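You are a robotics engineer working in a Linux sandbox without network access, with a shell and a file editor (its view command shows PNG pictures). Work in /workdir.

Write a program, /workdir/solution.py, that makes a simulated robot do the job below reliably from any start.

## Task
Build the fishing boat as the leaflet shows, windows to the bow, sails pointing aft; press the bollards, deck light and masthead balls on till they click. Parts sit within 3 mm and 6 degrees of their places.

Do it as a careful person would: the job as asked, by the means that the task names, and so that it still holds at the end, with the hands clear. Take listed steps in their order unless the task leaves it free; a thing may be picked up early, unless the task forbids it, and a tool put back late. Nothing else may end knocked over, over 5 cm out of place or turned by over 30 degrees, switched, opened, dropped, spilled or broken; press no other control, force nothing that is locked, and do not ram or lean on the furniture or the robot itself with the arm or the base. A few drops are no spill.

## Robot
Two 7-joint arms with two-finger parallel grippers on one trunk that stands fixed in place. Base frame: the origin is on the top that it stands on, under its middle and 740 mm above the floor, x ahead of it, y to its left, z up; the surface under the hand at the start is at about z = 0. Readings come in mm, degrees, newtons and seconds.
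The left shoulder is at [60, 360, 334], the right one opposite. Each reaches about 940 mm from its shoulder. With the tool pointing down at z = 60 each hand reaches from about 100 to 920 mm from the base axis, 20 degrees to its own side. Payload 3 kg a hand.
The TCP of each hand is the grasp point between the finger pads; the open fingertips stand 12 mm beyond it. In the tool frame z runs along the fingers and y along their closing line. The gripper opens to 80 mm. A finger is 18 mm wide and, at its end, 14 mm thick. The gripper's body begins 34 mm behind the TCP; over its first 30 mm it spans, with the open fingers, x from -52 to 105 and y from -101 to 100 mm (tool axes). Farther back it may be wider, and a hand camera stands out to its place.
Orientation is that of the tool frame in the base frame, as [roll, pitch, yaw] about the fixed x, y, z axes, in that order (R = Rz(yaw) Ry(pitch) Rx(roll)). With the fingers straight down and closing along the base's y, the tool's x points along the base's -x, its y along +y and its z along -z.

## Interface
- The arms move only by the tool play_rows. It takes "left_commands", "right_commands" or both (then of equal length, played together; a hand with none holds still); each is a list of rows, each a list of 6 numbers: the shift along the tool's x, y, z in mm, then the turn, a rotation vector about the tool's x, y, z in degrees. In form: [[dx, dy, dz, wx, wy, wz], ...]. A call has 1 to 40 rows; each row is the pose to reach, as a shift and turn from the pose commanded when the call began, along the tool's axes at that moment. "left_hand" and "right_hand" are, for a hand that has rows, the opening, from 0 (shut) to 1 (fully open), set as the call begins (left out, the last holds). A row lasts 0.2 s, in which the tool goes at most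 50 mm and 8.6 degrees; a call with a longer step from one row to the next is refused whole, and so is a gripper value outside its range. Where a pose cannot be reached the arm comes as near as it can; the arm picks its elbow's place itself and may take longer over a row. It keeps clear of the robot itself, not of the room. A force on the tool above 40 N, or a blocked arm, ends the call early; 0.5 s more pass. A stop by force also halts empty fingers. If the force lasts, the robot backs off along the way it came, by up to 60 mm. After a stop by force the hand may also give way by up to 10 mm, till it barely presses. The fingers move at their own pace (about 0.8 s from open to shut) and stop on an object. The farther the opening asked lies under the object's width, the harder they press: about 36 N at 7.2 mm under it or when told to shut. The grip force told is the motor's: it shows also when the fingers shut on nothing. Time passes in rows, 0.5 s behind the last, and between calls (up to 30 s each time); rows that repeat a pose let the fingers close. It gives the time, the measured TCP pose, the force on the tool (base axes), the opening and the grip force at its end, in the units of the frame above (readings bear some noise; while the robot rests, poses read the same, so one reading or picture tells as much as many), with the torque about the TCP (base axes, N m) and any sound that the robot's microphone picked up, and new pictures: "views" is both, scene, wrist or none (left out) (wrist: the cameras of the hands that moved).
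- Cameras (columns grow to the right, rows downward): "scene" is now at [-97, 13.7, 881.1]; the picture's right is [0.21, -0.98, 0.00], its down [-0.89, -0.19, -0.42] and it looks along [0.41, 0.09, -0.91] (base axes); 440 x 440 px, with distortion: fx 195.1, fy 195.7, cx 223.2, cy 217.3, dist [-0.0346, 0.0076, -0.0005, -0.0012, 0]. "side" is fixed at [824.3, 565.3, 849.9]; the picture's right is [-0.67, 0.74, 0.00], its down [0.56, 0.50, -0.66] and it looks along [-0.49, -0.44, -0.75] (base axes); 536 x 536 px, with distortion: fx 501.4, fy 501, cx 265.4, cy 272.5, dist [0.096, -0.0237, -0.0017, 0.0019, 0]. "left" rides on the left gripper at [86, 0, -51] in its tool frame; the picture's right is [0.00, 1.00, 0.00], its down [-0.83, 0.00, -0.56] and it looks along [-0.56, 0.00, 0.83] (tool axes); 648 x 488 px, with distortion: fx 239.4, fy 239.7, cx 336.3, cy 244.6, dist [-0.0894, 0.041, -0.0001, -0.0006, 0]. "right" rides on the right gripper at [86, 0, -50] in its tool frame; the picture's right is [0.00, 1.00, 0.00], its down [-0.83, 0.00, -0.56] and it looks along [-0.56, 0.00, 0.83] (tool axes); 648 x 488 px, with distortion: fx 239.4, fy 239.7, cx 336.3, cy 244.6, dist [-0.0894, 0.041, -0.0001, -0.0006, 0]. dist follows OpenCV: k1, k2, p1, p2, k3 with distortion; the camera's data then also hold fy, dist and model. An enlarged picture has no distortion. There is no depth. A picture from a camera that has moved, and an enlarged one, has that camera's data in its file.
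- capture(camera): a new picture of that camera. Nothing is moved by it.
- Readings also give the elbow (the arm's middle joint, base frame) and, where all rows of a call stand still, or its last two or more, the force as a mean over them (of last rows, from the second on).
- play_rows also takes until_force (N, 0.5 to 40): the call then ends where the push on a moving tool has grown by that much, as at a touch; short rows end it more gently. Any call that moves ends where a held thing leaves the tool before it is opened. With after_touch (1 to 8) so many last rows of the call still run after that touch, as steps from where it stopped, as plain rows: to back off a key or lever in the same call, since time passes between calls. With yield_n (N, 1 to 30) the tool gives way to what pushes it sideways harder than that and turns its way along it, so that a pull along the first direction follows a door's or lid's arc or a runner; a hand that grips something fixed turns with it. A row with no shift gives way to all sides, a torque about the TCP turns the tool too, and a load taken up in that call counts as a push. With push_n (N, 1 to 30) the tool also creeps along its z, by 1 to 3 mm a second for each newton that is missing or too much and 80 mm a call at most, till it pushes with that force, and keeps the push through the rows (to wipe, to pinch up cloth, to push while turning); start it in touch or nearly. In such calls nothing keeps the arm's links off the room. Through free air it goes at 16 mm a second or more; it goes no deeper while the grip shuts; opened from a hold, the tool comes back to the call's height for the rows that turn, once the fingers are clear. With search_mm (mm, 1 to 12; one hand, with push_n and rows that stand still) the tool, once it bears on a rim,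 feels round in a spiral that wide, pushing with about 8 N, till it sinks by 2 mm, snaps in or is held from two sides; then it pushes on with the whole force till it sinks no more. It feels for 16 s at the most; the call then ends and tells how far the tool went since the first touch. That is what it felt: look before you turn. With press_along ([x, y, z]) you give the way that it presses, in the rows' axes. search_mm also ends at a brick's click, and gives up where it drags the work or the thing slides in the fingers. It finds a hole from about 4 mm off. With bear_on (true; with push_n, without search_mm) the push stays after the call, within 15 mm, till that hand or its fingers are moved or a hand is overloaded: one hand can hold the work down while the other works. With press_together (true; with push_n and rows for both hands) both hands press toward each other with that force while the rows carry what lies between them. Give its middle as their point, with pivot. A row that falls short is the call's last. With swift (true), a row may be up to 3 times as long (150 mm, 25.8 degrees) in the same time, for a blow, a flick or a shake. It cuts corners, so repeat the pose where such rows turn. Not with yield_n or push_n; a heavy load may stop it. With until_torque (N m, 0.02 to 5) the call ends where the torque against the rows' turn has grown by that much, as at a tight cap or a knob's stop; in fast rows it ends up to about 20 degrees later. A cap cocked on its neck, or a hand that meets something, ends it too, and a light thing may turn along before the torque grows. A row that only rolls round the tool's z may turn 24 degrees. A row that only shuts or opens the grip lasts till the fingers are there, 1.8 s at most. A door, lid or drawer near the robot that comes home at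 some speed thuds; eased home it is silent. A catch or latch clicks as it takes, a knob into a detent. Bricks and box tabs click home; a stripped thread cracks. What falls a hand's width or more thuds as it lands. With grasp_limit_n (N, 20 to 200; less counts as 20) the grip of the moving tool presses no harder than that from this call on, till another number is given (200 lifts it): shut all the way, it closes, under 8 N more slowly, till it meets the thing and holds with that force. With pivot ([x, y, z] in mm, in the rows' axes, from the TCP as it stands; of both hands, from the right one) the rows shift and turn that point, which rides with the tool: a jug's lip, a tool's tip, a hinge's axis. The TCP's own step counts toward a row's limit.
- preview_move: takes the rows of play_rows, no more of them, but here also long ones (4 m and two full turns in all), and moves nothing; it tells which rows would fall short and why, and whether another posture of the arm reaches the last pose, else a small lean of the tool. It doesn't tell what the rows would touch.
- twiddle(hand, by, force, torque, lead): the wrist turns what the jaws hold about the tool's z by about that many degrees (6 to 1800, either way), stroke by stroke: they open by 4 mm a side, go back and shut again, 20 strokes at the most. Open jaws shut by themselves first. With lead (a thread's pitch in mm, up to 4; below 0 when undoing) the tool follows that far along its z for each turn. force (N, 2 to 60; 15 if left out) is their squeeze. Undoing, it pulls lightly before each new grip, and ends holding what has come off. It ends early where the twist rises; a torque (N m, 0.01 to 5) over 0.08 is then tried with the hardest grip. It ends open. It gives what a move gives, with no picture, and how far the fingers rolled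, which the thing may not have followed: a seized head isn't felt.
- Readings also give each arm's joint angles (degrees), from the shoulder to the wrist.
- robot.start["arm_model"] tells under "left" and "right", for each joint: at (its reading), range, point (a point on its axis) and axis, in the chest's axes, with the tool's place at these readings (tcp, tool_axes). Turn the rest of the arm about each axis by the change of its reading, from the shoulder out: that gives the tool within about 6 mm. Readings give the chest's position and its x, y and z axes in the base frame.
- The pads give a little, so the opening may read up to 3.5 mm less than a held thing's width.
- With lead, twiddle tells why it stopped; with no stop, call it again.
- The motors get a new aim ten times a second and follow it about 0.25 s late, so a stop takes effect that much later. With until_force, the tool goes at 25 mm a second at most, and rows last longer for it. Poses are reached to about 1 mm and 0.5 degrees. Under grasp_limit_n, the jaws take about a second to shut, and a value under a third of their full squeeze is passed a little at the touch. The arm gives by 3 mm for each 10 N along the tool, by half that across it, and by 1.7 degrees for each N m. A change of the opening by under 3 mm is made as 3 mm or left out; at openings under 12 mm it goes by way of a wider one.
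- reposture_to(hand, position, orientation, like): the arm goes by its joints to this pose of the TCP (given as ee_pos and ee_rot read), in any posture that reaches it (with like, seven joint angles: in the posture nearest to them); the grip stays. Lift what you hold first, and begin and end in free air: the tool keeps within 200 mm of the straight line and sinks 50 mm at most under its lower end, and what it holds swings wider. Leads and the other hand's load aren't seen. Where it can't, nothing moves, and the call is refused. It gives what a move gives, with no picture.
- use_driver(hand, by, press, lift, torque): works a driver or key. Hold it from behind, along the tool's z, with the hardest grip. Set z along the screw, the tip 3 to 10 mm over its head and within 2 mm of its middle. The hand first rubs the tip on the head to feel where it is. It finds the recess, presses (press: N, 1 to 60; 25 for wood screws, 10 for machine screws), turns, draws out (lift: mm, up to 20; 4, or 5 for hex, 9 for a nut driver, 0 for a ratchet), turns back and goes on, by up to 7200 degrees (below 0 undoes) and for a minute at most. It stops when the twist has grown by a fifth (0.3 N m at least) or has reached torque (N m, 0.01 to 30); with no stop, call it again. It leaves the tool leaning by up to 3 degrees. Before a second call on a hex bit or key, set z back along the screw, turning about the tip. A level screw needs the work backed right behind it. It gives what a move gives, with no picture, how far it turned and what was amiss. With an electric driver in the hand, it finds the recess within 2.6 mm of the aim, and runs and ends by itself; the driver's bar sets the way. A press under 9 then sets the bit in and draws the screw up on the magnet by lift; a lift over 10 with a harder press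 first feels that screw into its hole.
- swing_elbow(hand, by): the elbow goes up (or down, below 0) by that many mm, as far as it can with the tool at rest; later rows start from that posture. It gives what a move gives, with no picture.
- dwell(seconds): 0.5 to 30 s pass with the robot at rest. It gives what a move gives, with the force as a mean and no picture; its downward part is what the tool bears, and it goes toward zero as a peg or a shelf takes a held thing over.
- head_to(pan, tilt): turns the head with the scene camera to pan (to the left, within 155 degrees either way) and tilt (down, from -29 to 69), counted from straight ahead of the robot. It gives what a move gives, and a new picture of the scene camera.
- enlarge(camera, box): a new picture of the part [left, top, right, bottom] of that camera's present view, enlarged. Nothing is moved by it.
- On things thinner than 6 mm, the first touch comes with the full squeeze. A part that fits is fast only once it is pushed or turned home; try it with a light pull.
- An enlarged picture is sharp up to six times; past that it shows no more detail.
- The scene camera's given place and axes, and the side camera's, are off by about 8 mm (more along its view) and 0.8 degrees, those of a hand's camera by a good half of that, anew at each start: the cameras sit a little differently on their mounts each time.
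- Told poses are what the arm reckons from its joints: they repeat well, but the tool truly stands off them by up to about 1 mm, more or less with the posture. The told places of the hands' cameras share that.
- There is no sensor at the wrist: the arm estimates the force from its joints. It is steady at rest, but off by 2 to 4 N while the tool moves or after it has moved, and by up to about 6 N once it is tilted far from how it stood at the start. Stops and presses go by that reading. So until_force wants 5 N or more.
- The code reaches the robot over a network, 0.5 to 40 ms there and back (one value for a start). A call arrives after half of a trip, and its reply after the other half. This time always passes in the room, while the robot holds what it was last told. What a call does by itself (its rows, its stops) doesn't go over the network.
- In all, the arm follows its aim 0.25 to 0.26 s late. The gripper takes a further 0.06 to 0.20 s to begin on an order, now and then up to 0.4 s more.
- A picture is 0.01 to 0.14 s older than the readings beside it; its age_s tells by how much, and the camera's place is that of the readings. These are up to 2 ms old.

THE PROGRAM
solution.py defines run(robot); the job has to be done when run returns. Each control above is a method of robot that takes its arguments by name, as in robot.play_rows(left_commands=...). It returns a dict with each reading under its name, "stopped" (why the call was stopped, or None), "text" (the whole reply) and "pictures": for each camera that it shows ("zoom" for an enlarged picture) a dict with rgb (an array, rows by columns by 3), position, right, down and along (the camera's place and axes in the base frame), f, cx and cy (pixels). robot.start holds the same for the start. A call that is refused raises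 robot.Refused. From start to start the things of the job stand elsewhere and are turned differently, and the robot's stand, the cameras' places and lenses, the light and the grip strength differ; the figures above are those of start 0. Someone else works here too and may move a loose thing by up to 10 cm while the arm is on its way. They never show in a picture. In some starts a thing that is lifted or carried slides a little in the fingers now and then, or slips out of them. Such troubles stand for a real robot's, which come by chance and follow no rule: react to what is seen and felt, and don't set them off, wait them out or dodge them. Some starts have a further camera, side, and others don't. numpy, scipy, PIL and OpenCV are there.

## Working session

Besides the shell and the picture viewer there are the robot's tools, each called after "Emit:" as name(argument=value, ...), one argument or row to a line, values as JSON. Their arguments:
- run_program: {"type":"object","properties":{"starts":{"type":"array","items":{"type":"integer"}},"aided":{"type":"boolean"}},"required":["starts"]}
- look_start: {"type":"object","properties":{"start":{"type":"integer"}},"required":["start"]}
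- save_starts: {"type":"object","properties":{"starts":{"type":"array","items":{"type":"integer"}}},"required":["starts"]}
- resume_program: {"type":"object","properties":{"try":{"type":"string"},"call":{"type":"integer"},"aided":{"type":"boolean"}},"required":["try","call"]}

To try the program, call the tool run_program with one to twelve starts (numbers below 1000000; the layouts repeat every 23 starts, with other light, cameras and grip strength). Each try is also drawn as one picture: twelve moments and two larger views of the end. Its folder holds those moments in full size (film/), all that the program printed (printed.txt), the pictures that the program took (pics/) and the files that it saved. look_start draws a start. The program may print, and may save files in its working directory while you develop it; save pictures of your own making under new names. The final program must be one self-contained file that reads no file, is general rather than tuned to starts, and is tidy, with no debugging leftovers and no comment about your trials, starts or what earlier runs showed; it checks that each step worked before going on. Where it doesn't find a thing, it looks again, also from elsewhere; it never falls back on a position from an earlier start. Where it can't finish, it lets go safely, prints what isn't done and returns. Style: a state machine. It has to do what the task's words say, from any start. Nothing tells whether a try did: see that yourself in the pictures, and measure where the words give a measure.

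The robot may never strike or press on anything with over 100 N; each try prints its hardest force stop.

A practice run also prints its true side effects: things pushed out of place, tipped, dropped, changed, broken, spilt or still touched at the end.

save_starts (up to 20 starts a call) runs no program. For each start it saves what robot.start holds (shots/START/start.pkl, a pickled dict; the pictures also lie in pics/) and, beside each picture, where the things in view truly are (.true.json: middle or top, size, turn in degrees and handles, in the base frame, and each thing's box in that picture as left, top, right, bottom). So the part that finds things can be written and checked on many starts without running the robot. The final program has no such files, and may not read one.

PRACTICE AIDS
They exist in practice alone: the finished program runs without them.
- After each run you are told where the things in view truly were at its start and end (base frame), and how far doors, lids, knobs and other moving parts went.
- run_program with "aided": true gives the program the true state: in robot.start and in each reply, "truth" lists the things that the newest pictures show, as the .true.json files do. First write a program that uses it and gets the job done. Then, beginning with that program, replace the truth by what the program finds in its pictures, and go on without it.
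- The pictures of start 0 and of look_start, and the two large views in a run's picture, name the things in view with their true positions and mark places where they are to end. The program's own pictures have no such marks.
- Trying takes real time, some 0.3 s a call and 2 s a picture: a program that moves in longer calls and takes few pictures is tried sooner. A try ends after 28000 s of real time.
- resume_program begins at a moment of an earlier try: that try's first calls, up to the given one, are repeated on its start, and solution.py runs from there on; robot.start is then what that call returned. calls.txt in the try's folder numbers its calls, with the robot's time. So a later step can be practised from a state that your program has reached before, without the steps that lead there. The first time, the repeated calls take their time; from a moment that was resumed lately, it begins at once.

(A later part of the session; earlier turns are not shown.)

```bash
cd /workdir && sed -i "s/^    q=np.array(r\['left_joint angles'\]);/    W.postures[W.arms[0]]=np.array(r['right_joint angles']); q=np.array(r['left_joint angles']);/; s/d\[k\]<30/d[k]<60/" dev/w3.py && cat >> dev/w3.py <<'E'
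skin=carry(frame([134,-78,0],-91),HULL.shape.surface(4))
for t in W.things([W.hull]):
    d=t.shape.distance(carry(inverse(t.pose),skin)); k=d.argmin()
    if d[k]<60: _print(kname(t.kind),t.pose[:2,3],d[k],skin[k])
for c in (75,76): _print(b.fake.by[c][3]['text'])
E
python3 dev/w3.py; python3 -c "
import cv2,numpy as np
a=cv2.imread('runs/056_start413/film/04_143s.png'); print(a.shape)
b=cv2.imread('runs/056_start413/pics/086_left.png'); c=cv2.imread('runs/056_start413/pics/099_right.png')
a=cv2.resize(a[120:340,110:330],(976,976),interpolation=cv2.INTER_CUBIC)
cv2.imwrite('v/b.png',np.hstack([a,np.vstack([b,c])]))"
```

```text
(134.67 -75.69 -0.00 | yaw -90.2 lean 0.0)
73 [  20.2   31.4   50.4  135.6  -48.    32.8 -144.8] [235.0, 228.1, 575.9] room [20.]
    [('?', [0.0, 0.0], np.float64(57.4), 4, [131.0, -5.0, 283.0]), ('hull', [135.0, -76.0], np.float64(-0.0), 6, [144.0, -124.0, 72.0])]
74 [  20.2   31.4   50.3  135.6  -48.1   32.8 -144.7] [235.0, 228.1, 575.9] room [20.]
    [('?', [0.0, 0.0], np.float64(57.7), 4, [132.0, -4.0, 282.0]), ('hull', [135.0, -76.0], np.float64(-0.4), 6, [150.0, -116.0, 72.0])]
75 [  22.    32.5   53.3  136.8  -51.8   33.5 -153.1] [231.0, 219.9, 574.0] room [6.9]
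    [('?', [0.0, 0.0], np.float64(44.2), 4, [101.0, 1.0, 282.0]), ('hull', [135.0, -76.0], np.float64(-0.2), 6, [104.0, -109.0, 66.0])]
76 [  22.    32.6   53.3  136.7  -51.9   33.5 -153.3] [231.1, 219.0, 573.9] room [7.1]
    [('?', [0.0, 0.0], np.float64(44.3), 4, [101.0, 0.0, 281.0]), ('hull', [135.0, -76.0], np.float64(0.7), 6, [100.0, -121.0, 66.0])]
77 [   6.6   23.9   71.9  139.   -37.7   39.4 -162.8] [201.9, 265.1, 613.0] room [-11.]
    [('?', [0.0, 0.0], np.float64(37.1), 4, [83.0, -6.0, 357.0])]
? [  60. -360.] 48.531893910731526 [ 127.5 -262.2   62. ]
? [0. 0.] 23.478403110042564 [ 77.4 -24.7  62. ]
time: 142.4
left_ee_pos: [134.3, -115.6, 75.3]
left_ee_rot: [-179.8, -0.1, -90.3]
left_ft_force: [1.7, 0.9, -1.0]
left_torque: [-0.09, 0.04, -0.18]
left_grip_width: 54.0
left_grip_force: 24.4
left_joint angles: [22.0, 32.5, 53.3, 136.8, -51.8, 33.5, -153.1]
left_elbow: [231.0, 219.9, 574.0]
right_ee_pos: [274.1, -359.9, 672.4]
right_ee_rot: [179.9, 0.2, -135.0]
right_ft_force: [0.3, -0.7, 1.3]
right_torque: [0.11, 0.12, 0.01]
right_grip_width: 80.1
right_grip_force: 0.1
right_joint angles: [1.1, -45.1, -0.5, 105.1, -0.2, 119.9, -44.4]
right_elbow: [-105.2, -363.9, 616.0]
left joints allow a turn about the tool's z of: [60.0, -330.0]
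chest position: [-0.1, 0.1, 334.1]
chest axes: [[1.0, 0.0, 0.0003], [0.0, 1.0, 0.0], [-0.0003, 0.0, 1.0]]
head pan, tilt: [-13.6, 65.5]
stops so far: 1, the hardest at 40 N
stopped in row 24 (left hand): the force on the tool passed its limit at 40 N (the readings are from after the stop); the commanded pose is now the measured one
time: 142.9
left_ee_pos: [133.8, -115.9, 74.8]
left_ee_rot: [-179.8, -0.1, -90.5]
left_ft_force: [0.7, -0.1, 1.4]
left_mean force: [-9.53, 82.51, 197.83]
left_torque: [-0.1, 0.08, 0.07]
left_grip_width: 63.9
left_grip_force: 0.0
left_joint angles: [22.0, 32.6, 53.3, 136.7, -51.9, 33.5, -153.3]
left_elbow: [231.1, 219.0, 573.9]
right_ee_pos: [274.1, -359.9, 672.4]
right_ee_rot: [-180.0, 0.2, -135.0]
right_ft_force: [1.1, -1.2, 2.0]
right_mean force: [0.18, -1.01, 1.46]
right_torque: [0.16, 0.21, 0.02]
right_grip_width: 80.1
right_grip_force: 0.0
right_joint angles: [1.1, -45.1, -0.5, 105.1, -0.2, 119.9, -44.4]
right_elbow: [-106.0, -364.0, 616.1]
left joints allow a turn about the tool's z of: [60.0, -330.0]
chest position: [0.0, 0.1, 334.1]
chest axes: [[1.0, 0.0, 0.0], [0.0, 1.0, 0.0], [0.0, 0.0, 1.0]]
head pan, tilt: [-13.6, 65.5]
stops so far: 2, the hardest at 71 N
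stopped in row 1 (left hand): the force on the tool passed its limit at 71 N (the readings are from after the stop); the commanded pose is now the measured one
(400, 640, 3)
```

View /workdir/v/b.png

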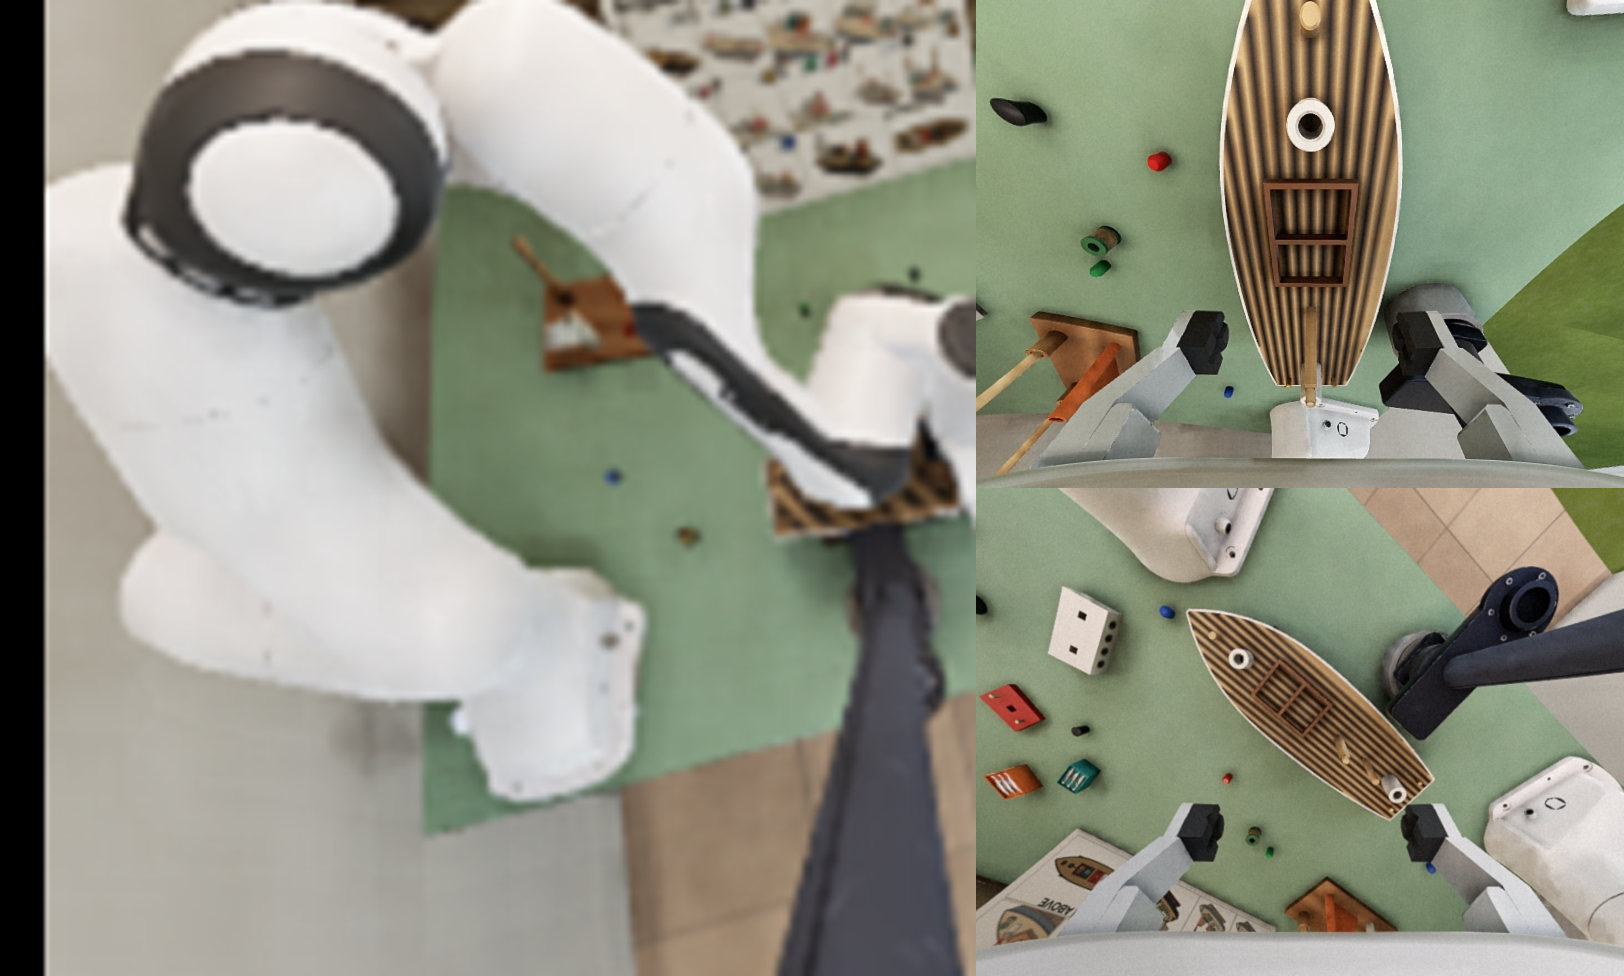

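```bash
cd /workdir && cat > dev/w4.py <<'E'
exec(open('/workdir/dev/ev.py').read())
b=builder('56_413'); W=b.world; arms={a.name:a for a in W.arms}
near=[]
for d in sorted(glob.glob('/workdir/runs/0[2-5]*/calls.pkl')):
    run=f'{int(d.split("/")[-2][:3])}_{d.split("/")[-2].split("start")[-1]}'
    try: C=calls_of.__wrapped__(run)
    except Exception: continue
    for n,name,k,r in C:
        if not isinstance(r,dict) or name not in('play_rows','reposture_to'): continue
        h=k.get('hand') or ('left' if 'left_commands' in k else 'right'); a=arms[h]; q=np.array(r[h+'_joint angles'])
        S=a.bulk; c=a.centres(q,S)[0]; dd=np.hypot(c[:,0],c[:,1])-S['radius']; j=dd.argmin()
        hit='passed its limit' in r['text']
        if hit: _print('STOP',run,n,name,h,r['text'].split('passed its limit at')[1][:6],'tcp',r[h+'_ee_pos'],'axis %.0f link %d'%(dd[j],S['link'][j]),c[j].round(),r.get(h+'_mean force',''))
        elif dd[j]<56: near.append((dd[j],run,n,name,h,int(S['link'][j]),c[j].round()))
near.sort(key=lambda x:x[0]); _print(len(near))
for lo in range(100,460,30):
    s=[x for x in near if lo<=x[-1][2]<lo+30]; _print(lo,len(s),[(round(x[0]),x[1],x[2],x[5],x[6].tolist()) for x in s[:2]])
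E
time python3 dev/w4.py 2>&1 | cut -c1-170 | tail -70
```

```text
STOP 23_3 146 play_rows right  40 N  tcp [261.0, 218.5, 77.2] axis 96 link 2 [ 102. -112.  552.] 
STOP 23_6 284 play_rows left  51 N  tcp [286.7, 59.0, 98.0] axis 191 link 6 [205.  61. 174.] 
STOP 23_6 353 play_rows left  50 N  tcp [288.3, 62.3, 97.7] axis 65 link 4 [ 97.  52. 462.] 
STOP 23_6 372 play_rows left  40 N  tcp [287.3, 63.1, 97.8] axis 193 link 6 [206.  65. 174.] 
STOP 30_14 597 reposture_to right  68 N  tcp [349.1, 294.9, 137.3] axis 89 link 2 [125. -73. 489.] 
STOP 30_20 138 play_rows left  60 N  tcp [247.0, 126.0, 75.9] axis 144 link 4 [172.  90. 301.] 
STOP 31_62 1976 play_rows right  57 N  tcp [437.2, -167.2, 22.6] axis 238 link 1 [  80. -285.  334.] [-3.1, -1.97, 9.07]
STOP 35_21 1907 reposture_to right  63 N  tcp [247.8, 79.7, 177.1] axis 74 link 4 [108.  -1. 407.] 
STOP 35_3 1029 play_rows right  41 N  tcp [266.4, 100.2, 155.3] axis 102 link 4 [136.  -6. 442.] 
STOP 35_3 1041 play_rows right  41 N  tcp [265.7, 100.3, 155.1] axis 100 link 4 [133.  -8. 439.] 
STOP 35_3 1138 play_rows right  40 N  tcp [439.7, -219.4, 14.5] axis 231 link 1 [  34. -287.  334.] 
STOP 35_96 108 play_rows right  40 N  tcp [287.6, 172.5, 75.6] axis 109 link 2 [  99. -132.  573.] 
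STOP 35_96 137 play_rows right  40 N  tcp [286.7, 171.2, 75.4] axis 110 link 2 [ 100. -133.  574.] 
STOP 35_96 145 play_rows right  40 N  tcp [286.9, 171.3, 74.8] axis 111 link 2 [ 100. -134.  574.] 
STOP 36_73 555 play_rows left  40 N  tcp [239.0, 398.2, 15.3] axis 234 link 1 [ 72. 283. 334.] 
STOP 37_153 102 play_rows right  94 N  tcp [239.2, -48.6, 92.4] axis 101 link 4 [124. -85. 299.] 
STOP 42_164 784 play_rows right  40 N  tcp [413.2, -80.3, 20.2] axis 229 link 1 [  47. -283.  334.] 
STOP 43_189 501 play_rows right  41 N  tcp [310.1, 156.0, 164.7] axis 126 link 4 [171.  -3. 504.] 
STOP 43_191 1018 reposture_to right  48 N  tcp [291.3, 139.9, 241.4] axis 92 link 4 [141.  13. 378.] 
STOP 43_195 891 play_rows left  40 N  tcp [441.9, -46.9, 13.4] axis 222 link 2 [222. 166. 550.] [0.15, 0.84, 2.67]
STOP 43_199 772 play_rows left  51 N  tcp [409.5, 243.6, 18.1] axis 249 link 1 [ 97. 291. 334.] [-1.53, 0.52, 1.93]
STOP 43_203 160 play_rows right  61 N  tcp [258.4, 154.7, 74.9] axis 105 link 4 [136.  31. 415.] 
STOP 44_203 270 play_rows right  40 N  tcp [446.8, 91.5, 18.9] axis 183 link 2 [ 199. -131.  531.] [0.26, -1.26, 5.16]
STOP 44_203 286 play_rows right  40 N  tcp [439.3, 104.0, 20.8] axis 202 link 2 [ 212. -146.  538.] [-0.78, -1.39, 4.28]
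STOP 46_222 333 play_rows right  45 N  tcp [199.8, -344.6, 22.1] axis 231 link 1 [  64. -282.  334.] [16.86, 3.82, -1.91]
STOP 56_413 75 play_rows left  40 N  tcp [134.3, -115.6, 75.3] axis 51 link 4 [101.   1. 282.] 
STOP 56_413 76 play_rows left  71 N  tcp [133.8, -115.9, 74.8] axis 51 link 4 [101.   0. 281.] [-9.53, 82.51, 197.83]
STOP 56_413 135 play_rows right  40 N  tcp [162.6, 87.0, 76.4] axis 73 link 4 [110.  55. 308.] 
1468
100 22 [(48, '56_403', 221, 6, [-25.0, -64.0, 118.0]), (52, '38_164', 348, 6, [26.0, 68.0, 106.0])]
130 60 [(38, '49_268', 269, 6, [49.0, -33.0, 136.0]), (38, '49_268', 271, 6, [49.0, -33.0, 136.0])]
160 44 [(37, '34_15', 286, 6, [48.0, -34.0, 170.0]), (38, '49_268', 267, 6, [48.0, -34.0, 170.0])]
190 37 [(37, '34_15', 282, 6, [47.0, -34.0, 210.0]), (38, '49_268', 263, 6, [47.0, -36.0, 210.0])]
220 104 [(44, '35_96', 369, 5, [-43.0, -84.0, 233.0]), (44, '37_160', 327, 6, [51.0, -44.0, 230.0])]
250 183 [(31, '43_197', 672, 4, [77.0, -28.0, 272.0]), (33, '31_59', 629, 4, [79.0, -27.0, 272.0])]
280 329 [(41, '37_160', 82, 4, [90.0, 14.0, 283.0]), (42, '29_4', 279, 5, [-41.0, -82.0, 308.0])]
310 169 [(41, '37_144', 188, 4, [88.0, -24.0, 322.0]), (41, '34_75', 180, 4, [88.0, -25.0, 323.0])]
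340 89 [(14, '37_160', 83, 4, [64.0, 3.0, 359.0]), (20, '44_203', 305, 4, [67.0, -19.0, 355.0])]
370 108 [(30, '43_197', 669, 4, [61.0, -44.0, 373.0]), (30, '43_197', 671, 4, [61.0, -44.0, 373.0])]
400 84 [(40, '34_75', 567, 4, [74.0, 7.0, 405.0]), (43, '52_316', 706, 4, [66.0, 40.0, 428.0])]
430 71 [(42, '36_133', 11, 4, [91.0, 14.0, 438.0]), (44, '30_14', 598, 2, [88.0, -46.0, 439.0])]
real	0m29.221s
user	0m28.664s
sys	0m0.372s
```

```bash
cd /workdir && cat > dev/w5.py <<'E'
exec(open('/workdir/dev/ev.py').read())
import multiprocessing as mp
S0=Sighting; REG=[]
def Sighting(*a):
    s=S0(*a); REG.append(s); return s
def one(run):
    out=[]
    try: L=looks(run); builder(run)
    except Exception: return out
    for e in L:
        if e['state']=='check' and 'fish' in e['step'] and 'close_view' in e['caller'] and 'look_from_abeam' not in e['caller']:
            b,h,v=stage(e); W=b.world; step=next(s for s in STEPS if s.name==e['step']); p=W.parts[step]
            v.screens=W.screens([p,*W.clutter]); REG.clear()
            r=b.scout.measure_fitted([v],step,W.seat(step))
            t=next((x for x in truth_at(run,e['call']) if x['name']==e['step']),{})
            tip=max(REG[2:],key=lambda s:s.score)
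            out.append((t.get('tilt',-1)>4,REG[0].score-tip.score,f"{run} {e['call']} {e['step'][:4]} tilt {t.get('tilt')} seat {REG[0].cover:.2f} {REG[0].share:.2f} tip {tip.cover:.2f} {tip.share:.2f} lean {lean_of(tip.pose):.0f} -> {lean_of(p.pose):.0f}"))
    return out
with mp.Pool(8) as P: R_=sorted(sum(P.map(one,runs(*A)),[]))
good=[r for r in R_ if not r[0]]; _print(len(good),'seated; median margin %.2f'%np.median([r[1] for r in good]))
for r in good[:8]+[r for r in R_ if r[0]]: _print('%.2f'%r[1],r[2])
E
time python3 dev/w5.py 56 52 46 44 43 38 2>&1 | grep -v WARN
```

```text
multiprocessing.pool.RemoteTraceback: 
"""
Traceback (most recent call last):
  File "/workdir/dev/w5.py", line 12, in one
    b,h,v=stage(e); W=b.world; step=next(s for s in STEPS if s.name==e['step']); p=W.parts[step]
          ~~~~~^^^
  File "<string>", line 28, in stage
  File "<string>", line 26, in with_pics
KeyError: 179
"""

The above exception was the direct cause of the following exception:

Traceback (most recent call last):
  File "/workdir/dev/w5.py", line 19, in <module>
    with mp.Pool(8) as P: R_=sorted(sum(P.map(one,runs(*A)),[]))
                                        ~~~~~^^^^^^^^^^^^^^
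KeyError: 179
real	0m49.713s
user	1m33.196s
sys	0m3.797s
```

```bash
cd /workdir && python3 - <<'E'
s=open('dev/w5.py').read()
s=s.replace("            b,h,v=stage(e); W=","            try: b,h,v=stage(e)\n            except Exception: continue\n            W=")
open('dev/w5.py','w').write(s)
E
time python3 dev/w5.py 56 52 46 44 43 38 2>&1 | grep -v WARN
```

```text
67 seated; median margin 0.11
-0.42 56_401 470 oran tilt 0 seat 0.80 0.24 tip 0.95 0.50 lean 7 -> 7
-0.15 56_413 520 teal tilt 0 seat 0.88 0.58 tip 0.89 0.72 lean 7 -> 0
-0.09 52_319 257 teal tilt 0 seat 0.90 0.36 tip 0.86 0.49 lean 7 -> 0
-0.05 56_400 423 oran tilt 0 seat 0.93 0.46 tip 0.94 0.50 lean 7 -> 0
-0.02 46_208 171 oran tilt 0 seat 0.92 0.51 tip 0.92 0.53 lean 7 -> 0
-0.02 52_310 214 teal tilt 0 seat 0.91 0.56 tip 0.84 0.64 lean 7 -> 0
-0.00 52_317 187 oran tilt 0 seat 0.90 0.55 tip 0.88 0.57 lean 7 -> 0
-0.00 46_211 194 oran tilt 0 seat 0.93 0.38 tip 0.92 0.40 lean 7 -> 0
-0.69 56_403 463 teal tilt 13 seat 0.69 0.17 tip 0.86 0.68 lean 13 -> 13
-0.49 56_409 454 teal tilt 12 seat 0.81 0.30 tip 0.86 0.75 lean 11 -> 11
-0.41 56_403 478 teal tilt 12 seat 0.83 0.28 tip 0.90 0.62 lean 11 -> 11
-0.38 56_401 486 oran tilt 12 seat 0.80 0.26 tip 0.86 0.59 lean 11 -> 11
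-0.31 56_409 474 teal tilt 11 seat 0.85 0.27 tip 0.83 0.59 lean 13 -> 13
-0.24 56_405 473 teal tilt 21 seat 0.73 0.38 tip 0.89 0.47 lean 19 -> 19
-0.22 56_413 496 oran tilt 18 seat 0.90 0.30 tip 0.88 0.55 lean 19 -> 19
-0.22 56_401 510 oran tilt 12 seat 0.93 0.33 tip 0.91 0.56 lean 17 -> 17
-0.19 56_401 535 oran tilt 12 seat 0.93 0.35 tip 0.89 0.58 lean 9 -> 9
-0.13 56_417 613 teal tilt 17 seat 0.92 0.52 tip 0.94 0.64 lean 13 -> 0
-0.13 56_401 528 oran tilt 12 seat 0.86 0.30 tip 0.85 0.44 lean 9 -> 0
-0.12 56_413 516 oran tilt 17 seat 0.93 0.36 tip 0.92 0.49 lean 19 -> 0
-0.12 56_405 493 teal tilt 18 seat 0.87 0.33 tip 0.85 0.46 lean 19 -> 0
-0.11 56_409 470 teal tilt 11 seat 0.82 0.32 tip 0.78 0.47 lean 15 -> 180
-0.08 56_403 494 teal tilt 12 seat 0.82 0.36 tip 0.86 0.41 lean 13 -> 0
-0.06 56_401 552 oran tilt 12 seat 0.86 0.29 tip 0.87 0.34 lean 7 -> 0
-0.05 56_401 559 oran tilt 12 seat 0.92 0.51 tip 0.93 0.56 lean 13 -> 0
-0.02 56_401 503 oran tilt 12 seat 0.86 0.29 tip 0.86 0.30 lean 7 -> 0
real	0m48.562s
user	1m31.328s
sys	0m3.120s
```

```bash
cd /workdir && python3 - <<'E'
import sys; sys.path.insert(0,'dev'); from ed import *
sub('i_scout.py','''        if step.racked or step.on:
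            poses = [leaning''','''        if step.racked or step.on or not kind.pegged:
            poses = [leaning''')
sub('i_scout.py','for lean in range(7, 21, 2)]','for lean in range(10, 25, 2)]')
sub('i_scout.py','''            poses.append(search(views[-1], shape, tipped, np.outer(span(9, 0.5), seat[:3, :3] @ np.cross(axis, UP))))
''','''            on_rim = grid(np.arange(0, 11, 0.5), span(3, 0.5)) @ [np.cross(UP, axis), axis]
            poses.append(search(views[-1], shape, tipped, on_rim @ seat[:3, :3].T))
''')
sub('g_plan.py','DECK + FINGERTIP + 2]','DECK + FINGERTIP + 3.3]')
sub('j_builder.py','''            if self.pushes < 2 and (proud or tipped or step.kind.clicks):''','''            if self.pushes < 2 and step.kind.pegged and (proud or tipped or step.kind.clicks):''')
sub('j_builder.py','''        if not self.todo:
            return State.FINISH
        return State.REVIEW if self.step.racked and set(self.unsecured) - set(self.todo) else State.PLAN
''','''        return State.PLAN if self.todo else State.FINISH
''')
sub('j_builder.py','''            return State.SEARCH
        self.part = self.world.parts[self.step]
''','''            return State.SEARCH
        if self.step.racked and set(self.unsecured) - set(self.todo):
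            return State.REVIEW
        self.part = self.world.parts[self.step]
''')
E
python3 build.py dev/tail.py dev/opt.py; time python3 dev/w5.py 56 52 46 44 43 38 2>&1 | grep -v WARN
```

```text
67 seated; median margin 0.25
-0.05 56_401 470 oran tilt 0 seat 0.83 0.40 tip 0.94 0.34 lean 10 -> 1
0.00 56_413 520 teal tilt 0 seat 0.89 0.57 tip 0.80 0.66 lean 10 -> 0
0.02 56_423 495 teal tilt 0 seat 0.88 0.66 tip 0.86 0.66 lean 10 -> 0
0.06 46_225 167 oran tilt 0 seat 0.87 0.70 tip 0.91 0.60 lean 10 -> 0
0.06 52_316 240 teal tilt 0 seat 0.95 0.55 tip 0.85 0.60 lean 10 -> 0
0.08 56_417 609 oran tilt 0 seat 0.96 0.69 tip 0.93 0.64 lean 10 -> 0
0.12 52_310 214 teal tilt 0 seat 0.92 0.52 tip 0.83 0.49 lean 10 -> 1
0.14 52_319 257 teal tilt 0 seat 0.89 0.64 tip 0.87 0.53 lean 10 -> 1
-0.47 56_403 463 teal tilt 13 seat 0.75 0.35 tip 0.87 0.71 lean 12 -> 12
-0.46 56_403 478 teal tilt 12 seat 0.79 0.37 tip 0.89 0.74 lean 12 -> 12
-0.41 56_409 474 teal tilt 11 seat 0.85 0.28 tip 0.87 0.67 lean 10 -> 10
-0.38 56_401 486 oran tilt 12 seat 0.76 0.31 tip 0.86 0.60 lean 12 -> 12
-0.36 56_405 473 teal tilt 21 seat 0.78 0.44 tip 0.91 0.67 lean 24 -> 24
-0.34 56_409 454 teal tilt 12 seat 0.81 0.36 tip 0.86 0.65 lean 10 -> 10
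-0.34 56_403 494 teal tilt 12 seat 0.81 0.46 tip 0.88 0.72 lean 12 -> 12
-0.33 56_401 510 oran tilt 12 seat 0.90 0.44 tip 0.93 0.75 lean 12 -> 12
-0.33 56_409 470 teal tilt 11 seat 0.82 0.39 tip 0.81 0.72 lean 10 -> 10
-0.31 56_401 535 oran tilt 12 seat 0.91 0.48 tip 0.93 0.77 lean 12 -> 12
-0.30 56_401 528 oran tilt 12 seat 0.80 0.37 tip 0.85 0.61 lean 12 -> 12
-0.26 56_401 559 oran tilt 12 seat 0.91 0.52 tip 0.94 0.75 lean 12 -> 12
-0.23 56_401 552 oran tilt 12 seat 0.89 0.37 tip 0.88 0.61 lean 10 -> 10
-0.21 56_401 503 oran tilt 12 seat 0.88 0.36 tip 0.87 0.58 lean 12 -> 12
-0.19 56_405 493 teal tilt 18 seat 0.93 0.49 tip 0.89 0.72 lean 18 -> 18
-0.14 56_413 516 oran tilt 17 seat 0.93 0.41 tip 0.92 0.56 lean 20 -> 0
-0.14 56_413 496 oran tilt 18 seat 0.92 0.40 tip 0.89 0.57 lean 20 -> 0
-0.10 56_417 613 teal tilt 17 seat 0.91 0.54 tip 0.95 0.60 lean 14 -> 0
real	1m6.803s
user	2m8.788s
sys	0m2.557s
```

```bash
cd /workdir && ls bak | tail -8 && grep -n "0.15 \* (k < len(views))" -r src && diff -r bak/src_27 src
```

```text
src_27
src_3
src_4
src_5
src_6
src_7
src_8
src_9
src/i_scout.py:581:        best = sightings[np.argmax([sighting.score + 0.15 * (k < len(views)) for k, sighting in enumerate(sightings)])]
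diff -r bak/src_27/g_plan.py src/g_plan.py
7a8
> PART_ROOM = 5.0         # what a part is to have between itself and the hull as it is lifted
264c265
<         poses = self.world.hull.pose @ [tool_pose([HOLD + x, 0, DECK + FINGERTIP + 2], yaw) for x, yaw in options]
---
>         poses = self.world.hull.pose @ [tool_pose([HOLD + x, 0, DECK + FINGERTIP + 3.3], yaw) for x, yaw in options]
317a319,335
> 
>     def sidestep(self, arm, part, lean):
>         """The shift that draws a gripped part from under the hull's overhang, or None if its way up is free."""
>         world, heights = self.world, np.arange(3, APPROACH, 3)
>         q, spheres = np.tile(world.postures[arm], (len(heights), 1)), arm.opened(world.openings[arm])
>         tools = raised(np.tile(arm.tool(q), (len(heights), 1, 1)), heights, lean)
>         swept = np.concatenate(carry(part.pose, part.shape.surface(3)) + (tools - arm.tool(q))[:, None, :3, 3])
> 
>         def catching(shift):
>             return max(PART_ROOM - HULL.shape.distance(carry(inverse(world.hull.pose), swept + shift)).min(), 0)
> 
>         def cost(shift):
>             room = world.arm_room(arm, arm.follow(q, shifted(tools, shift)), spheres, [part]).min()
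>             return np.inf if np.isnan(room) else catching(shift) + max(-room, 0) + np.linalg.norm(shift) / 40
> 
>         shifts = np.concatenate([circle(radius, 0, count=12) for radius in (3, 7, 12, 20, 30)])
>         return min([np.zeros(3), *shifts], key=cost) if swept[:, 2].min() < DECK / 2 and catching(0) else None
diff -r bak/src_27/i_scout.py src/i_scout.py
568c568
<         if step.racked or step.on:
---
>         if step.racked or step.on or not kind.pegged:
571c571
<             tipped = [frame(rotation=spin(axis * lean)) for lean in range(7, 21, 2)]
---
>             tipped = [frame(rotation=spin(axis * lean)) for lean in range(10, 25, 2)]
573c573,574
<             poses.append(search(views[-1], shape, tipped, np.outer(span(4, 0.5), seat[:3, :3] @ np.cross(axis, UP))))
---
>             on_rim = grid(np.arange(0, 11, 0.5), span(3, 0.5)) @ [np.cross(UP, axis), axis]
>             poses.append(search(views[-1], shape, tipped, on_rim @ seat[:3, :3].T))
diff -r bak/src_27/j_builder.py src/j_builder.py
35a36
>     REVIEW = enum.auto()
53a55
>         self.unsecured = [step for step in STEPS if not step.kind.pegged]       # these get a second check later
262a265,266
>         if self.step.racked and set(self.unsecured) - set(self.todo):
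>             return State.REVIEW
316a321,323
>         sidestep = None if parent else self.planner.sidestep(hand.arm, part, hand.lean)
>         if sidestep is not None:
>             hand.glide(shifted(raised(hand.pose, 3, hand.lean), sidestep), 5, until_force=10)
556c563
<             if self.pushes < 2 and (proud or tipped or step.kind.clicks):
---
>             if self.pushes < 2 and step.kind.pegged and (proud or tipped or step.kind.clicks):
568a576,592
> 
>     def review(self):
>         """Before the rigging covers it, goes back to a part that no peg holds, to see that it is still in place."""
>         step = next(step for step in self.unsecured if step not in self.todo)
>         self.unsecured.remove(step)
>         part = self.world.parts[step]
>         hand = self.go_and_look(carry(part.pose, part.shape.middle), 190, slants=(30, 20, 40),
>                                 side=self.world.hull.pose[:2, 0], skip=[part])
>         if not hand:
>             return State.PLAN
>         wide = self.scout.wide(hand)
>         if self.scout.track(wide, self.world.hull) is False:
>             return State.LOOK_ROUND
>         self.scout.measure_seat(hand, step, wide)
>         self.todo.insert(0, step)
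>         self.hand, self.part, self.pushes, self.felt = hand, part, 0, False
>         return State.CHECK
```

```bash
cd /workdir && sed -n 545,600p src/i_scout.py && sed -n 520,600p src/j_builder.py && cat dev/opt.py
```

```text
    def measure_lean(self, view, mast):
        """Finds how far its sail's weight has pulled a mast aft, in the play of the socket."""
        world, rigging = self.world, next(step for step in STEPS if step.on is mast and step.racked)
        bottom, canvas = rigging.seat[2] - mast.seat[2], world.parts[rigging]
        shape = rigged_mast_shape(bottom, bottom + canvas.shape.high[2])
        view.screens = world.screens([world.parts[mast], canvas])
        leans = grid(span(2.25, 0.75), span(2.25, 0.75), [0.0])
        poses = [world.hull.pose @ frame(mast.seat, rotation=spin(lean - [0, RAKE, 0])) for lean in leans]
        pose = search(view, shape, poses, grid(span(0.8, 0.4), span(0.8, 0.4), [0.0]), nearness(leans, 0.04)[:, None])
        pose, _ = refine([view], shape, pose, (0.3, 0.3, 0.1, 0.5, 0.5, 0), (5, 3, 2))
        world.parts[mast].put(pose, world.hull)
        canvas.put(pose @ frame(bottom * UP, yaw_of(canvas.local)), world.hull)

    def measure_fitted(self, views, step, seat):
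        """Fits a part to the pictures: in that seat, unless it clearly stands proud, turned or tipped."""
        part, kind, shape = self.world.parts[step], step.kind, step.kind.shape
        seat = aligned(kind, seat, part.pose)
        yaws, heights = span(180 if kind.period == 360 else 0, 3), np.arange(0, min(step.slide, 25) + 2, 0.5)
        odds = 1 / (1 + np.hypot(0.01 * heights, np.minimum(0.004 * np.abs(yaws), 0.05)[:, None]))
        turned = [seat @ frame(yaw=yaw) @ frame(rotation=spin([0, -RAKE * kind.swivels, 0])) for yaw in yaws]
        poses = [search(views[-1], shape, turned, np.zeros((1, 3)), odds[:, :1]) if kind.swivels else seat,
                 search(views[-1], shape, turned, np.outer(heights, UP), odds)]
        if step.racked or step.on or not kind.pegged:
            poses = [leaning(views[-1], kind, pose) for pose in poses]
        for axis in () if kind.pegged else circle(1, 0, count=4):
            tipped = [frame(rotation=spin(axis * lean)) for lean in range(10, 25, 2)]
            tipped = [seat @ shifted(pose, -carry(pose, shape.corners)[:, 2].min() * UP) for pose in tipped]
            on_rim = grid(np.arange(0, 11, 0.5), span(3, 0.5)) @ [np.cross(UP, axis), axis]
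            poses.append(search(views[-1], shape, tipped, on_rim @ seat[:3, :3].T))
        sightings = []
        for pose in [part.pose] * (len(views) - 1) + poses:
            pose, _ = refine(views, shape, pose, (0.4, 0.4, 0.5, 0.4, 0.4, 2 if kind.period else 0))
            shares = [refine([view], shape, pose, (0.4, 0.4, 0.2, 0, 0, 0), (4, 2))[1] for view in views]
            shown = [edge_count(view, shape, pose) + 1e-3 for view in views]
            sightings.append(Sighting(kind, pose, coverage(views, kind, pose), np.average(shares, weights=shown)))
        best = sightings[np.argmax([sighting.score + 0.15 * (k < len(views)) for k, sighting in enumerate(sightings)])]
        part.put(self.faced(views, part, best.pose), part.parent)
        return best


def calibrate(hand, hull, hull_views, finger_views):
    """Finds how the hand's camera truly sits, from pictures of the hull and of the open fingers.

    Returns the hull's pose, or None if the pictures don't agree.
    """
    seen = []
    for view in hull_views:
        pose = search(view, HULL.shape, [hull @ frame(yaw=yaw) for yaw in span(3, 1)],
                      grid(span(36, 2), span(36, 2), span(12, 6)))
        seen.append(inverse(view.pose) @ refine([view], HULL.shape, pose, (5, 5, 5, 1, 1, 2))[0])
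    start = hull_views[0].pose @ seen[0]
    start = frame(start[:3, 3] * [1, 1, 0], yaw_of(start))
    hull_pairs = [(view, HULL.shape) for view in hull_views]
    finger_pairs = [(view, FINGER) for view in finger_views for _ in range(2)]

    def turn(self):
        """By how much the step's part is turned from its seat; for a side lamp, the roof that carries it."""
        part = self.world.parts[CABIN_ROOF] if self.step.on is CABIN_ROOF else self.part
        return part.kind.period and wrap(yaw_of(part.local), part.kind.period)

    def faults(self):
        """How far the step's part stands proud of its seat, and by how much it is turned and tipped."""
        return np.array([self.part.local[2, 3] - self.step.seat[2], abs(self.turn()), lean_of(self.part.local)])

    def look_from_abeam(self, part, distance):
        """Takes a free hand to see a part on the boat from the side, a sail from half aft; the view, or None."""
        hull = self.world.hull.pose
        side = hull[:2, 1] * np.sign(part.local[1, 3].round(-1) or -hull[:2, 1] @ hull[:2, 3])
        side = side - part.kind.swivels * part.pose[:2, 0]
        hand = self.go_and_look(carry(part.pose, part.shape.middle), distance, slants=(40, 30, 50, 20), side=side,
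                                skip=[part])
        if hand:
            self.scout.track(self.scout.wide(hand), self.world.hull)
            return self.scout.close_view(hand, part, 14)
        return None

    def inspect(self):
        """Measures the part on the boat, from a second side if one picture leaves doubt; tells whether it is there."""
        step, part, kind = self.step, self.part, self.step.kind
        views = [self.scout.close_view(self.hand, part, 14)]
        if step.on is CABIN_ROOF:
            self.scout.measure_carrier(views, self.world.parts[CABIN_ROOF])
        if not kind.swivels:
            sighting = self.scout.measure_fitted(views, step, self.world.seat(step))
            plain = sighting.credible and self.scout.plainly_faced(views, part)
            if (kind.clicks and sighting.cover > 0.4) or (plain and (self.faults() <= TOLERANCES).all()):
                return True
        view = self.look_from_abeam(part, 200)
        sighting = self.scout.measure_fitted([*views, view] if view else views, step, self.world.seat(step))
        return sighting.cover > 0.25 and (kind.clicks or sighting.share > 0.3)

    def check(self):
        """A part is in place once it has clicked, or is seen or felt there. Else it is pressed, retaken or sought."""
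        step, part = self.step, self.part
        if not (step.kind.clicks and self.hand.clicked):
            if not (self.faults()[0] > -3.5 if self.felt else self.inspect()):
                return self.miss(part, part.pose[:3, 3], 150.0)
            proud, turned, tipped = self.faults() > TOLERANCES
            if self.pushes < 2 and step.kind.pegged and (proud or tipped or step.kind.clicks):
                return State.PUSH_HOME
            if turned or tipped or step.kind.clicks or self.faults()[0] > 5:
                self.rejected = True
                return State.PLAN
        return self.tick_off()

    def tick_off(self):
        self.part.local = frame(self.step.seat, yaw_of(self.part.local))
        self.todo.remove(self.step)
        self.attempts, self.put_off, self.rejected, self.hand.clicked = Counter(), set(), False, False
        self.world.forget_refusals()
        return State.PLAN if self.todo else State.FINISH

    def review(self):
        """Before the rigging covers it, goes back to a part that no peg holds, to see that it is still in place."""
        step = next(step for step in self.unsecured if step not in self.todo)
        self.unsecured.remove(step)
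        part = self.world.parts[step]
        hand = self.go_and_look(carry(part.pose, part.shape.middle), 190, slants=(30, 20, 40),
                                side=self.world.hull.pose[:2, 0], skip=[part])
        if not hand:
            return State.PLAN
        wide = self.scout.wide(hand)
        if self.scout.track(wide, self.world.hull) is False:
            return State.LOOK_ROUND
        self.scout.measure_seat(hand, step, wide)
        self.todo.insert(0, step)
        self.hand, self.part, self.pushes, self.felt = hand, part, 0, False
        return State.CHECK

    def recover(self):
        """Gets the hands into free air, notes a part that has slipped, and picks the job up from what is known."""
        hand = self.hand
        if isinstance(self.trouble, Slipped) and hand.load:
            self.scout.tumbled.add(self.part.kind)
            if hand.still_holds():
                return State.PUT_DOWN
OPT['stop']=lambda name,step: name=='approach' and step=='fore mast' and not B.unsecured
# displace one fish load behind the program's back
MIS={}
_so=Builder.set_on; _ck=Builder.check
def so(b):
    if not MIS:
        k=int(abs(REC.start['pictures']['scene']['rgb'].sum()))%6
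        MIS.update(zip(('name','d','done'),[*[('orange fish load',(7,0,7.5)),('orange fish load',(4,0,7.5)),('teal fish load',(-6,0,7.5)),('teal fish load',(0,6,7.5)),('orange fish load',(3,-5,7.5)),(None,None)][k],0])); say('MIS',MIS); NOTES.append(str(MIS))
    if b.step.name==MIS['name'] and not MIS['done']:
        MIS['done']=1; h=b.hand
        h.glide(shifted(b.seated_tool(1),b.world.hull.pose[:3,:3]@MIS['d']),3)
        return State.LET_GO
    return _so(b)
def ck(b):
    if MIS.get('done')==1:
        MIS['done']=2; return b.tick_off()
    return _ck(b)
Builder.set_on=so; Builder.check=ck
```

```bash
cd /workdir && python3 - <<'E'
import sys
sys.path.insert(0,'dev')
from ed import *
sub('i_scout.py', """        best = sightings[np.argmax([sighting.score + 0.15 * (k < len(views)) for k, sighting in enumerate(sightings)])]
""", """        favour = (0.15 if kind.pegged else 0.06) * (np.arange(len(sightings)) < len(views))
        best = sightings[np.argmax(favour + [sighting.score for sighting in sightings])]
""")
E
python3 build.py dev/tail.py dev/opt.py && cat dev/w5.py | head -60 && timeout 400 python3 dev/w5.py 56 52 46 44 43 38 | tail -70
```

```text
exec(open('/workdir/dev/ev.py').read())
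import multiprocessing as mp
S0=Sighting; REG=[]
def Sighting(*a):
    s=S0(*a); REG.append(s); return s
def one(run):
    out=[]
    try: L=looks(run); builder(run)
    except Exception: return out
    for e in L:
        if e['state']=='check' and 'fish' in e['step'] and 'close_view' in e['caller'] and 'look_from_abeam' not in e['caller']:
            try: b,h,v=stage(e)
            except Exception: continue
            W=b.world; step=next(s for s in STEPS if s.name==e['step']); p=W.parts[step]
            v.screens=W.screens([p,*W.clutter]); REG.clear()
            r=b.scout.measure_fitted([v],step,W.seat(step))
            t=next((x for x in truth_at(run,e['call']) if x['name']==e['step']),{})
            tip=max(REG[2:],key=lambda s:s.score)
            out.append((t.get('tilt',-1)>4,REG[0].score-tip.score,f"{run} {e['call']} {e['step'][:4]} tilt {t.get('tilt')} seat {REG[0].cover:.2f} {REG[0].share:.2f} tip {tip.cover:.2f} {tip.share:.2f} lean {lean_of(tip.pose):.0f} -> {lean_of(p.pose):.0f}"))
    return out
with mp.Pool(8) as P: R_=sorted(sum(P.map(one,runs(*A)),[]))
good=[r for r in R_ if not r[0]]; _print(len(good),'seated; median margin %.2f'%np.median([r[1] for r in good]))
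for r in good[:8]+[r for r in R_ if r[0]]: _print('%.2f'%r[1],r[2])
67 seated; median margin 0.25
-0.05 56_401 470 oran tilt 0 seat 0.83 0.40 tip 0.94 0.34 lean 10 -> 1
0.00 56_413 520 teal tilt 0 seat 0.89 0.57 tip 0.80 0.66 lean 10 -> 0
0.02 56_423 495 teal tilt 0 seat 0.88 0.66 tip 0.86 0.66 lean 10 -> 0
0.06 46_225 167 oran tilt 0 seat 0.87 0.70 tip 0.91 0.60 lean 10 -> 0
0.06 52_316 240 teal tilt 0 seat 0.95 0.55 tip 0.85 0.60 lean 10 -> 0
0.08 56_417 609 oran tilt 0 seat 0.96 0.69 tip 0.93 0.64 lean 10 -> 0
0.12 52_310 214 teal tilt 0 seat 0.92 0.52 tip 0.83 0.49 lean 10 -> 0
0.14 52_319 257 teal tilt 0 seat 0.89 0.64 tip 0.87 0.53 lean 10 -> 1
-0.47 56_403 463 teal tilt 13 seat 0.75 0.35 tip 0.87 0.71 lean 12 -> 12
-0.46 56_403 478 teal tilt 12 seat 0.79 0.37 tip 0.89 0.74 lean 12 -> 12
-0.41 56_409 474 teal tilt 11 seat 0.85 0.28 tip 0.87 0.67 lean 10 -> 10
-0.38 56_401 486 oran tilt 12 seat 0.76 0.31 tip 0.86 0.60 lean 12 -> 12
-0.36 56_405 473 teal tilt 21 seat 0.78 0.44 tip 0.91 0.67 lean 24 -> 24
-0.34 56_409 454 teal tilt 12 seat 0.81 0.36 tip 0.86 0.65 lean 10 -> 10
-0.34 56_403 494 teal tilt 12 seat 0.81 0.46 tip 0.88 0.72 lean 12 -> 12
-0.33 56_401 510 oran tilt 12 seat 0.90 0.44 tip 0.93 0.75 lean 12 -> 12
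-0.33 56_409 470 teal tilt 11 seat 0.82 0.39 tip 0.81 0.72 lean 10 -> 10
-0.31 56_401 535 oran tilt 12 seat 0.91 0.48 tip 0.93 0.77 lean 12 -> 12
-0.30 56_401 528 oran tilt 12 seat 0.80 0.37 tip 0.85 0.61 lean 12 -> 12
-0.26 56_401 559 oran tilt 12 seat 0.91 0.52 tip 0.94 0.75 lean 12 -> 12
-0.23 56_401 552 oran tilt 12 seat 0.89 0.37 tip 0.88 0.61 lean 10 -> 10
-0.21 56_401 503 oran tilt 12 seat 0.88 0.36 tip 0.87 0.58 lean 12 -> 12
-0.19 56_405 493 teal tilt 18 seat 0.93 0.49 tip 0.89 0.72 lean 18 -> 18
-0.14 56_413 516 oran tilt 17 seat 0.93 0.41 tip 0.92 0.56 lean 20 -> 20
-0.14 56_413 496 oran tilt 18 seat 0.92 0.40 tip 0.89 0.57 lean 20 -> 20
-0.10 56_417 613 teal tilt 17 seat 0.91 0.54 tip 0.95 0.60 lean 14 -> 14
```

```bash
cd /workdir && python3 build.py && python3 dev/lint.py && cp -r src bak/src_28 && cp solution.py bak/solution_057.py && wc -l solution.py && python3 -c "import solution" && grep -n "truth\|OPT\|open(" solution.py | head
```

```text
unused top []
3189 solution.py
```

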